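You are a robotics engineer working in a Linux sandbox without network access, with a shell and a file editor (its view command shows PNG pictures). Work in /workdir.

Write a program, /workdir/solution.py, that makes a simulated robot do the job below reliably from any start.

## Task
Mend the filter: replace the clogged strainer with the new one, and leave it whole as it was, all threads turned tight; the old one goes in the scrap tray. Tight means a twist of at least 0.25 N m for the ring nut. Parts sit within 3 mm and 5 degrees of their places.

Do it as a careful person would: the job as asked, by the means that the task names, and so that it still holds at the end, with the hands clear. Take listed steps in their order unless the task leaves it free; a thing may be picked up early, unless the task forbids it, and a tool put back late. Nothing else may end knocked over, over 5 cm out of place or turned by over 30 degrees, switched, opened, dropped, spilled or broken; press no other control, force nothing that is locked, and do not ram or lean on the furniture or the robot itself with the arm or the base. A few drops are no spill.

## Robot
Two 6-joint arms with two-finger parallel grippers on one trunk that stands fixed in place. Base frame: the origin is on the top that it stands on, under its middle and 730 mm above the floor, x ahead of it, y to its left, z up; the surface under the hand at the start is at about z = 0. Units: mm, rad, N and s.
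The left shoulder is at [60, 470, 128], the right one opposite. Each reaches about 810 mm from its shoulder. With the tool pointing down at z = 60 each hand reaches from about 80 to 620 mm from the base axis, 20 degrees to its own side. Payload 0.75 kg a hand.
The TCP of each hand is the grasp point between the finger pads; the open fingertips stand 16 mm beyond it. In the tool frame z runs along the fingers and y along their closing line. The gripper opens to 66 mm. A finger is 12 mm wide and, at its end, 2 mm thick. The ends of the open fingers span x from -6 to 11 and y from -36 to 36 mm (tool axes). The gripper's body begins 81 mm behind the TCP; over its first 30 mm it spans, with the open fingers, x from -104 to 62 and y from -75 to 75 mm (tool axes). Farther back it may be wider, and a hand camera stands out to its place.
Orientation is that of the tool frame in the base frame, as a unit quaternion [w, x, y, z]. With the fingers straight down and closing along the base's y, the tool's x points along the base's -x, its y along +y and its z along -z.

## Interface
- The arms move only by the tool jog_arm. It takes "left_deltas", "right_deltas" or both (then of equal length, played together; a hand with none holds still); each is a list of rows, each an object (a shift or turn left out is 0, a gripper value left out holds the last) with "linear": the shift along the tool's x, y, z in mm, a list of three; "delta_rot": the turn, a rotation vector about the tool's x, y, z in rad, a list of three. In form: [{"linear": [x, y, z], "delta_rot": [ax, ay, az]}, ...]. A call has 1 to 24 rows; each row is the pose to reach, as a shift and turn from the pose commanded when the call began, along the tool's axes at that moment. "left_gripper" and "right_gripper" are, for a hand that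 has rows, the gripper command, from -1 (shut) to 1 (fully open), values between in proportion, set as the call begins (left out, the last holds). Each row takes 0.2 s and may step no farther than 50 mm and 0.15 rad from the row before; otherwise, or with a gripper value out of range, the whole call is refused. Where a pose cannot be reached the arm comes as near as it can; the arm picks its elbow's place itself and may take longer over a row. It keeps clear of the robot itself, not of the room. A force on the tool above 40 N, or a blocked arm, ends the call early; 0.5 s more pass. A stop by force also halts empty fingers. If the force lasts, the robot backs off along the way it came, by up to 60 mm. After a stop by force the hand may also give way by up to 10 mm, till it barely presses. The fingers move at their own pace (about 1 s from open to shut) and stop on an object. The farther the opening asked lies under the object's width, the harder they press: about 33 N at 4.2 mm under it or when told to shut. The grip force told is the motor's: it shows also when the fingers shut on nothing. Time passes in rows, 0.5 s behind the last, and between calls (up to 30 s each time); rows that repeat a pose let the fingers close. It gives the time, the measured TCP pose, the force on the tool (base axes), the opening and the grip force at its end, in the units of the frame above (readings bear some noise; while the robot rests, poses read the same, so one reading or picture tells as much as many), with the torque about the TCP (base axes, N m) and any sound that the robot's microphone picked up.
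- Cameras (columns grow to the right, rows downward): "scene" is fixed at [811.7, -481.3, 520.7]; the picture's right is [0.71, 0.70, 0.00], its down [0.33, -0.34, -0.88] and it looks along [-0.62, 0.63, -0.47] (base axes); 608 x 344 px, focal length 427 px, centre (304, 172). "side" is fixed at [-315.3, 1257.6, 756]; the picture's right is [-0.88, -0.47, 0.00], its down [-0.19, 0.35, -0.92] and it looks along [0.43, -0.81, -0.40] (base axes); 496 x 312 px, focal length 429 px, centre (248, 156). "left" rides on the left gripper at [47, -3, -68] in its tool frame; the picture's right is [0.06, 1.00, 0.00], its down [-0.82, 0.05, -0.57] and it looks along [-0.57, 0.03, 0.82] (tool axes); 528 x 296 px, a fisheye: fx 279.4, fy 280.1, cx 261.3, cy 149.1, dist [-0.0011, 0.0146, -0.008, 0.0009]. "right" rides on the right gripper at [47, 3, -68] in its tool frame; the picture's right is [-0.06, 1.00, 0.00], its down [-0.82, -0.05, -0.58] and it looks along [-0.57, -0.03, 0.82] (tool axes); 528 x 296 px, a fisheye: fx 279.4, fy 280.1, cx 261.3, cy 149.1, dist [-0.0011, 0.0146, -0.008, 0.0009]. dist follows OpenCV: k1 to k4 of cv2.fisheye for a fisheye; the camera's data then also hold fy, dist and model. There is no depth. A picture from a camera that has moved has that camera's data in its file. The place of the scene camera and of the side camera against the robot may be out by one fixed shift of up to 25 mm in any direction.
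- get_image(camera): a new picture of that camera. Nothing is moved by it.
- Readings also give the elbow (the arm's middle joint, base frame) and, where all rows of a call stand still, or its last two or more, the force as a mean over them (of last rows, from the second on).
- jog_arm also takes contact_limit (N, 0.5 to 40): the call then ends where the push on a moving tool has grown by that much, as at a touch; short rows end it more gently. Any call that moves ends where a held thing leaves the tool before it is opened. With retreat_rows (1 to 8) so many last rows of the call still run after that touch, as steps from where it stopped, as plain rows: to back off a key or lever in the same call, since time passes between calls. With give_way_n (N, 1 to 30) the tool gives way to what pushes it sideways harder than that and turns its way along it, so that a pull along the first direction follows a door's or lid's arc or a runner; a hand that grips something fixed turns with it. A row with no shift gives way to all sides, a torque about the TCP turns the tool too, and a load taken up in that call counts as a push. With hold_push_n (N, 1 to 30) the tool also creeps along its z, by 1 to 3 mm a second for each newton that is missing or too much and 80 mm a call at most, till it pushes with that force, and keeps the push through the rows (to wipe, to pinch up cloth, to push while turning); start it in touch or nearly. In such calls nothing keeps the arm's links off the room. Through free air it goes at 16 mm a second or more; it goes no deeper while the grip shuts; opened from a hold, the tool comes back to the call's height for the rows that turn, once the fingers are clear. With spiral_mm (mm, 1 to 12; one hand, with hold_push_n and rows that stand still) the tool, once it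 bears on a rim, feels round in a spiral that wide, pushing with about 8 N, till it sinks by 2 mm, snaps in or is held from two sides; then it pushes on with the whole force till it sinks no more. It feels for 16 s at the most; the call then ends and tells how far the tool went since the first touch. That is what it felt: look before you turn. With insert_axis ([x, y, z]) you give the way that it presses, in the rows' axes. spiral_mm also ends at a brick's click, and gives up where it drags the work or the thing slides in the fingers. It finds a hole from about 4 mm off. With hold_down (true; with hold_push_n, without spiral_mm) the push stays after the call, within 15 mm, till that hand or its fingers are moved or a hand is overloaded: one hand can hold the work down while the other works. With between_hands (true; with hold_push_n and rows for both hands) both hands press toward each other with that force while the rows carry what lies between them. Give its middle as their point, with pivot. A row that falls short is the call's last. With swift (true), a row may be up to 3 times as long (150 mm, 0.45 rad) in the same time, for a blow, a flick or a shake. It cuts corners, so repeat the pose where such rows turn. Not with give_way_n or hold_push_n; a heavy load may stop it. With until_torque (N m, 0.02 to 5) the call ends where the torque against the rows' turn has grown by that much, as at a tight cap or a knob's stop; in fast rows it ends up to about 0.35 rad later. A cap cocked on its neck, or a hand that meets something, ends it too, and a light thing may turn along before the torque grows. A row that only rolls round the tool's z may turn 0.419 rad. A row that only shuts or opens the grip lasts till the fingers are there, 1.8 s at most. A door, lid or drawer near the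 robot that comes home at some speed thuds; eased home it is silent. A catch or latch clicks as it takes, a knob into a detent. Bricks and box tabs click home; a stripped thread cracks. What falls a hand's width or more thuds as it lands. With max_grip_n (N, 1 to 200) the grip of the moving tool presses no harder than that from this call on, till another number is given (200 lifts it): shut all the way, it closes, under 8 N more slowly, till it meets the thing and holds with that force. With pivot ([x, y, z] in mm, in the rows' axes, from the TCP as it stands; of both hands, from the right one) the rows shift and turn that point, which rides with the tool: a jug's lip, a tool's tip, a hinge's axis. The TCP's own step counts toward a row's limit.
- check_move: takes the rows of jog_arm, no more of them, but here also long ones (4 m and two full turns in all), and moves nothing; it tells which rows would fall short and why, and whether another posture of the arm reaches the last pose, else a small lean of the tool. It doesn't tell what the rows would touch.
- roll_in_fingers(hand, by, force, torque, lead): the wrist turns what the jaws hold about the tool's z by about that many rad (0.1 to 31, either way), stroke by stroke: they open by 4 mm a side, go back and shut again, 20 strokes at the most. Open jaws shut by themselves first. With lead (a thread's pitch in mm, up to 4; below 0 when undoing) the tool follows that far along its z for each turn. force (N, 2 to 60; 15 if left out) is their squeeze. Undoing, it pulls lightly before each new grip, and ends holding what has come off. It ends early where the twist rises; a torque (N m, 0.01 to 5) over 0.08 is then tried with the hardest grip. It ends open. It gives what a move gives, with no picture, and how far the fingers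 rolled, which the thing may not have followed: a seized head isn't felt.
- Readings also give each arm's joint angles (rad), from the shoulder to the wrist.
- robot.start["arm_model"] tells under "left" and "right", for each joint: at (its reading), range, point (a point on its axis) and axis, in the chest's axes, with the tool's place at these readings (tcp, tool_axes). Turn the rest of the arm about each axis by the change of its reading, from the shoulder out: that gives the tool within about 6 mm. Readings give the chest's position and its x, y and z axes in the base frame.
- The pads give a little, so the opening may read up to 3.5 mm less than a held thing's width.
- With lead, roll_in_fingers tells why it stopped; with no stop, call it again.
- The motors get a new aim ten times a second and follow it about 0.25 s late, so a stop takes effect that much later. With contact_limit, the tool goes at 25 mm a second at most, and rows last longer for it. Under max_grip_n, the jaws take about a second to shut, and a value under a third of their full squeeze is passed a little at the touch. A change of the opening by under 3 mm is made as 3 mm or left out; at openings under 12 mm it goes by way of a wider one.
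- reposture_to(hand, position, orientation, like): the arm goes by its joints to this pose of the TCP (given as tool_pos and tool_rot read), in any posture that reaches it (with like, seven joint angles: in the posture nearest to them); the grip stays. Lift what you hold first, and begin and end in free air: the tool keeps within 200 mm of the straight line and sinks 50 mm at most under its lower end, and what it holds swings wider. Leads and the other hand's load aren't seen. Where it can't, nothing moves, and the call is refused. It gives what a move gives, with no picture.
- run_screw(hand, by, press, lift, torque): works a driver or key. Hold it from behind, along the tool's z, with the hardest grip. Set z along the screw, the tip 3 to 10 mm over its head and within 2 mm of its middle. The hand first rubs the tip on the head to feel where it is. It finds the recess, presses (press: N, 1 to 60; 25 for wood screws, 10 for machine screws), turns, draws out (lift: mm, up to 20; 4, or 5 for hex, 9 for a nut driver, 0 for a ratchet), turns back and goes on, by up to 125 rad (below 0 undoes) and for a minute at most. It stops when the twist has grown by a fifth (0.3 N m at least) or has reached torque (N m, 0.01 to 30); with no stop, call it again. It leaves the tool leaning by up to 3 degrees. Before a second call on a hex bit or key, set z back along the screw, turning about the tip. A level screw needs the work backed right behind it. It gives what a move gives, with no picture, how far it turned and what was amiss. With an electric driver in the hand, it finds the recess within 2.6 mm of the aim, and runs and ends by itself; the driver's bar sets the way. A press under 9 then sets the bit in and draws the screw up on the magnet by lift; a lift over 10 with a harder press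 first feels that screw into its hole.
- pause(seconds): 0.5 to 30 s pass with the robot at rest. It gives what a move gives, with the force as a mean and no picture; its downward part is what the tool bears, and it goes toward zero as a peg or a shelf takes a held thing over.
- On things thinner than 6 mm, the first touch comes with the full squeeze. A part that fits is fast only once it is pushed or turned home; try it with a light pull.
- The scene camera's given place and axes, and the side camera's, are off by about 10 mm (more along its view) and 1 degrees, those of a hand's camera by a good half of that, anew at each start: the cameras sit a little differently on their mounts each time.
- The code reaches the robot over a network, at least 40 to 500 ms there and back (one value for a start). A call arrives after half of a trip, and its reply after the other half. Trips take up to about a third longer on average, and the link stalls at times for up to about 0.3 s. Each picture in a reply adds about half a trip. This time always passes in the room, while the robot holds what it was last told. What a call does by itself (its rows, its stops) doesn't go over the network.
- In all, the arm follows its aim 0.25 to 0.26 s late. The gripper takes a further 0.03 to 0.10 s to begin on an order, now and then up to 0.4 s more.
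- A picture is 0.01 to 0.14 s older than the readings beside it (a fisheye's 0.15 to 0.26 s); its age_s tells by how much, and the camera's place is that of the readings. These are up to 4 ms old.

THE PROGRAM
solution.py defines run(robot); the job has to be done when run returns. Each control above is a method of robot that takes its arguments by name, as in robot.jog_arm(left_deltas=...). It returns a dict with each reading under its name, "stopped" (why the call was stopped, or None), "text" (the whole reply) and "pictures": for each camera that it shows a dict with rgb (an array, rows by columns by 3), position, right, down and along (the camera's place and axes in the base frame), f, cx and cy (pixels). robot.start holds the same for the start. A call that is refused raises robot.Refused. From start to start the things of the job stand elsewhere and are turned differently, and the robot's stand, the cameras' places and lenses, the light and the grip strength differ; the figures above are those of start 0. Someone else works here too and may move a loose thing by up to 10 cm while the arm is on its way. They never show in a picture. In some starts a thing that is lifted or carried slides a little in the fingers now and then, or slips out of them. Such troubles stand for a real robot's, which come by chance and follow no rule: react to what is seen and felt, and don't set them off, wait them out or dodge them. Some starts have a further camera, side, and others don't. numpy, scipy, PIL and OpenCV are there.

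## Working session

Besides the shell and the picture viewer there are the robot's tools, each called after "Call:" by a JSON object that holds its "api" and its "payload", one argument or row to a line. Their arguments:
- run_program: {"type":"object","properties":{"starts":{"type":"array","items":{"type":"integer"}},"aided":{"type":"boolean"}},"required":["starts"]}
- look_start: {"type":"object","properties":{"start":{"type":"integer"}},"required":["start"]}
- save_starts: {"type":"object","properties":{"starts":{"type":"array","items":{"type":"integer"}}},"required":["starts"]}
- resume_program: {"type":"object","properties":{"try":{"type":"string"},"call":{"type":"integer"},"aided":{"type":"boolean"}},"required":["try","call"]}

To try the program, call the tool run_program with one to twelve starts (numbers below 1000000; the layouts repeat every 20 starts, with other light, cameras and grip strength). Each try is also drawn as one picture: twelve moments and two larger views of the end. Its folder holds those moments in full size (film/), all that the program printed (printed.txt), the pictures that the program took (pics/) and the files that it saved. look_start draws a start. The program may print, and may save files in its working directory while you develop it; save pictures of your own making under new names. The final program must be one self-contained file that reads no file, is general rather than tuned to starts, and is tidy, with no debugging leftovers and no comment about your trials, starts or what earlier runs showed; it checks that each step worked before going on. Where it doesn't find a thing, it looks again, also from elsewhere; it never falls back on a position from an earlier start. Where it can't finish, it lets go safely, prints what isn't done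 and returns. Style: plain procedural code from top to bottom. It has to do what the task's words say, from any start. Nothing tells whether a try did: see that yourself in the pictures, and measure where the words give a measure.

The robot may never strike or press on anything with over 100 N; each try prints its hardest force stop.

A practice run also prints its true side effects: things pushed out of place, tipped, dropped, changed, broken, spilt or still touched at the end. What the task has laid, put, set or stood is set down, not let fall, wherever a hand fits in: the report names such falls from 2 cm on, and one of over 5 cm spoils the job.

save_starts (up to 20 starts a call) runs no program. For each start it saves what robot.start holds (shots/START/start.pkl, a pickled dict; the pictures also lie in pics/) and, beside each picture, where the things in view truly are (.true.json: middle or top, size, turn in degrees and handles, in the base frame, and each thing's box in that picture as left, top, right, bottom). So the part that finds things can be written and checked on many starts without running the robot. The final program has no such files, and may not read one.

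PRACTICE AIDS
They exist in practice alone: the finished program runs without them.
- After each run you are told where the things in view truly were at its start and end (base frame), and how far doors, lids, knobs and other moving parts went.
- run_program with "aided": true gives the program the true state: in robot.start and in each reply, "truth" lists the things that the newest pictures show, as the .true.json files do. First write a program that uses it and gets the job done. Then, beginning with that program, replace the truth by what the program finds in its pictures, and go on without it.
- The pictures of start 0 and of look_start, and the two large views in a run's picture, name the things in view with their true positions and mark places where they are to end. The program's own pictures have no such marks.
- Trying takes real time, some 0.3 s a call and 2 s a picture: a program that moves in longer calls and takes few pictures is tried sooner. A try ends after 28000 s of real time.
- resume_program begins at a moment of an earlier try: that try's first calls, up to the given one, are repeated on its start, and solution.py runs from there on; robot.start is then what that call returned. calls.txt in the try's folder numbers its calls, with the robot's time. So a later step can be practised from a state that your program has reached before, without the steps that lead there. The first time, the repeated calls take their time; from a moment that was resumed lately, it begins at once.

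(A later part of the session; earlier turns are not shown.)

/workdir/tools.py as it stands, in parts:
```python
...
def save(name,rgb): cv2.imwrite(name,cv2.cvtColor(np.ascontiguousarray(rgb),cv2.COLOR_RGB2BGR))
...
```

View /workdir/sheet_034_start3014.png

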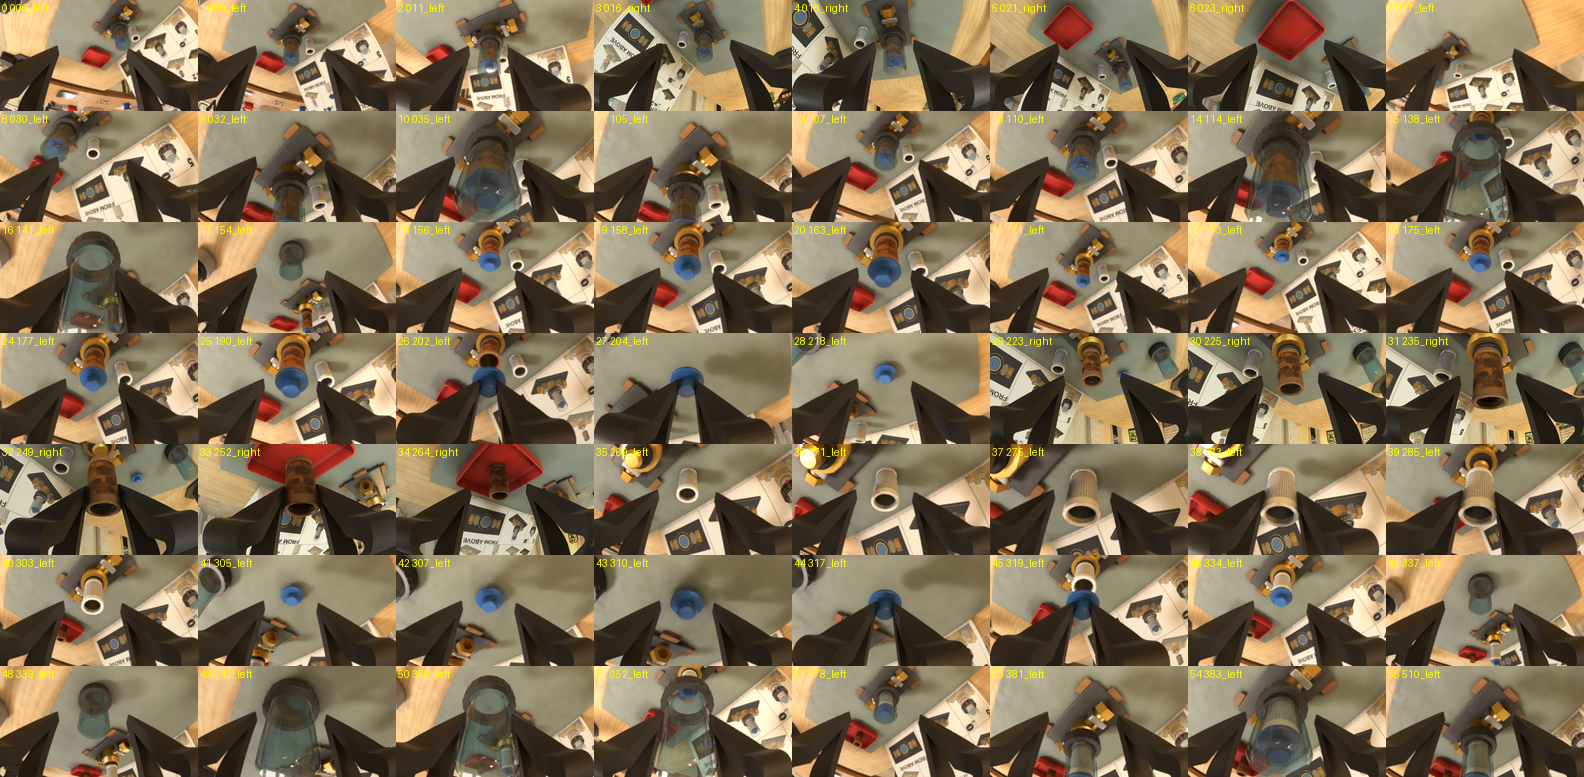

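View /workdir/sheet_033_start122.png

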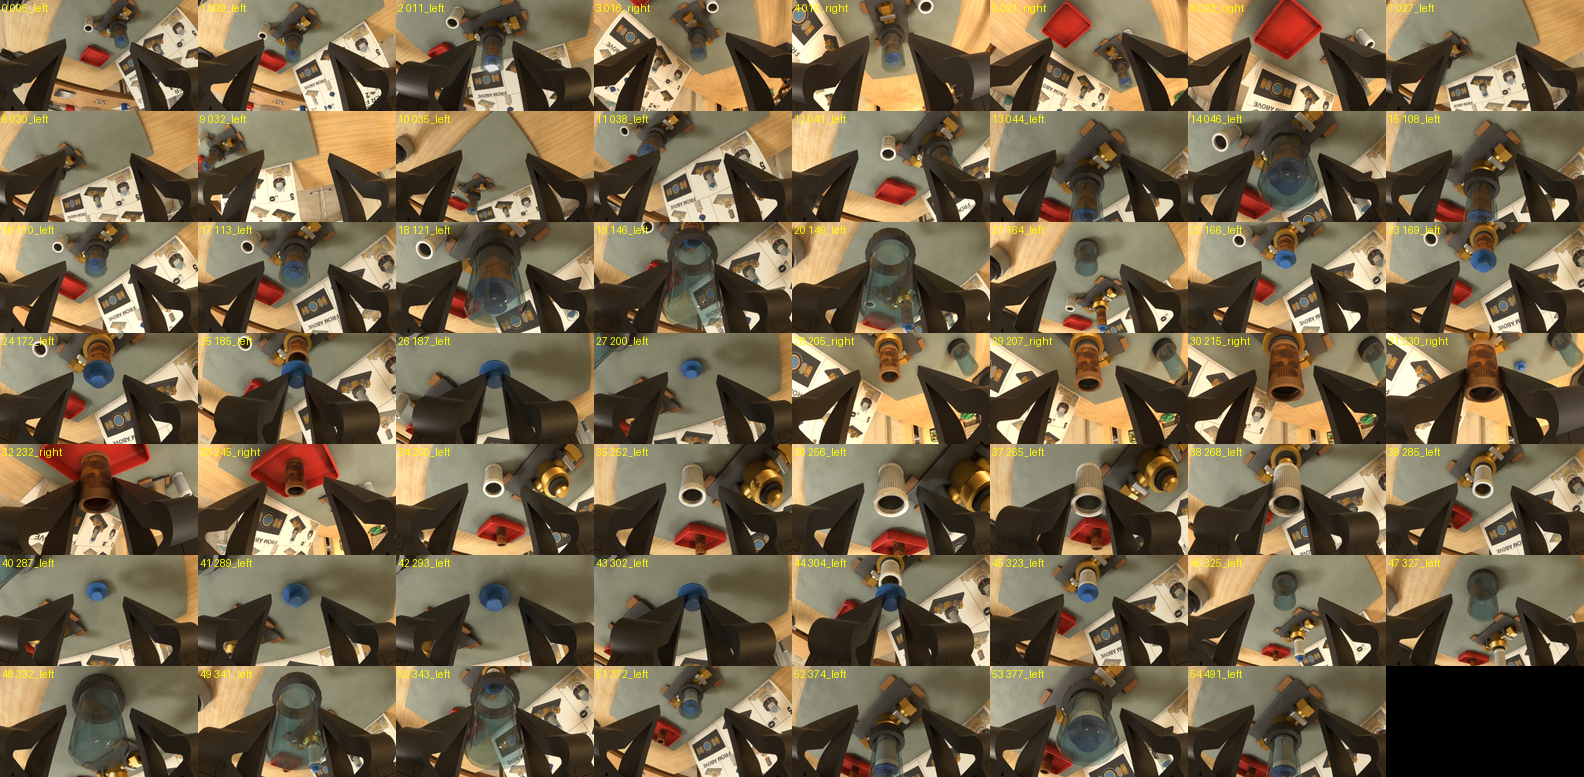

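```bash
cd /workdir && python3 - <<'EOF'
import glob, numpy as np
from PIL import Image, ImageDraw
sel={'033_start116':[8,30,31,32,33,34,35,36],'033_start117':[8,30,31,32,33,34,35,36],'034_start3013':[8,30,31,32,33,34,35,36],
     '034_start70001':[23,35,36,37,38,39,40,41],'033_start120':list(range(46,54)),'033_start2005':list(range(46,54))}
W,H=198,111
S=Image.new('RGB',(W*8,H*len(sel)))
for r,(run,idx) in enumerate(sel.items()):
    fs=[f for f in sorted(glob.glob(f'runs/{run}/pics/*.png')) if not f.split('/')[-1].startswith('000')]
    for c,i in enumerate(idx):
        im=Image.open(fs[i]).convert('RGB').resize((W,H),Image.LANCZOS); ImageDraw.Draw(im).text((2,2),f'{run[9:]} #{i}',fill=(255,255,0))
        S.paste(im,(c*W,r*H))
S.save('sheet_extra.png')
EOF
cmp solution.py final_v2.py && cmp solution.py runs/034_start70018/solution.py && echo same-file; grep -nE "note\(|open\(|truth|pickle|np\.load|imread" solution.py; grep -n "print(" solution.py; wc -l solution.py
```

```text
same-file
1310:            print(f'The ring nut is on its seat, tightened with {reached:.2f} N m.')
1377:            print(f'Could not {steps[0][0]}: {trouble}')
1382:                print(f"The {arm['name']} hand is not clear: {trouble}")
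1385:    print('Not done:', '; '.join(what for what, _ in steps))
1385 solution.py
```

View /workdir/sheet_extra.png

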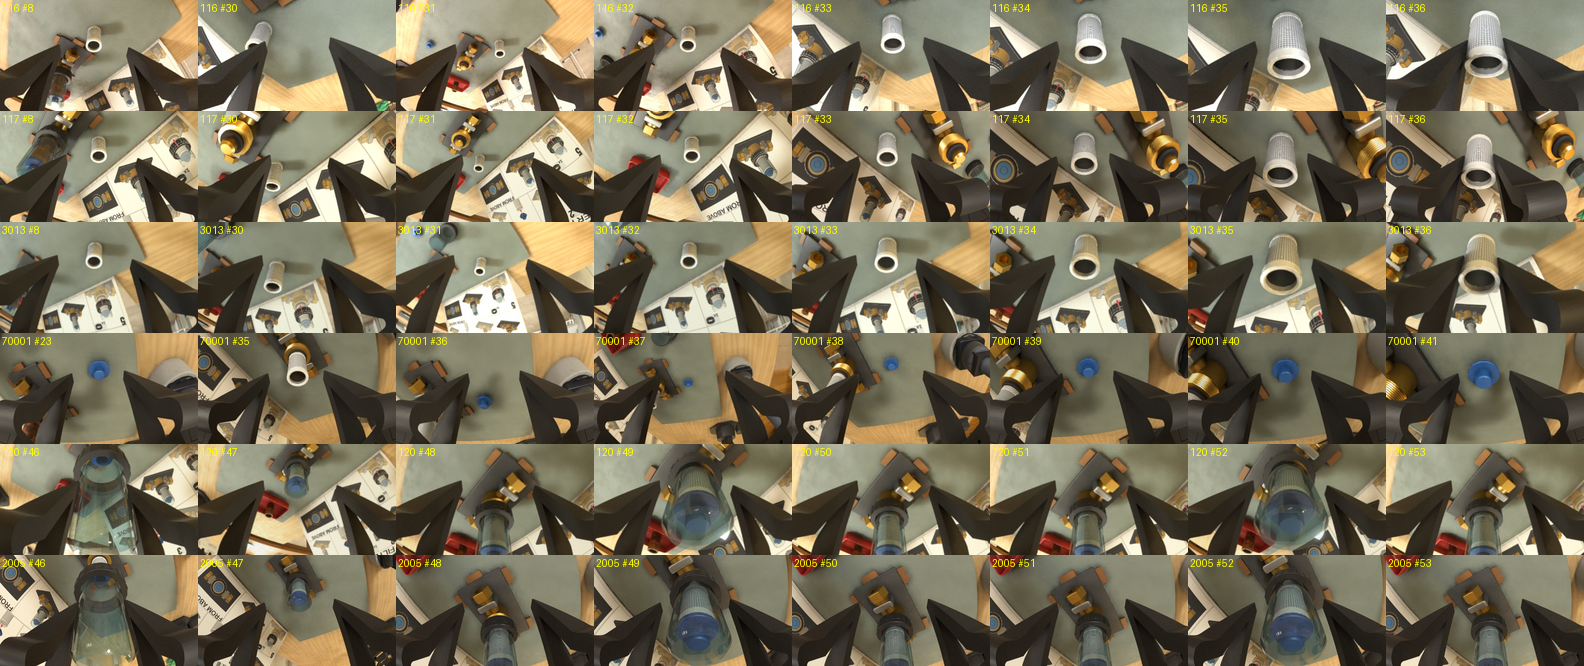

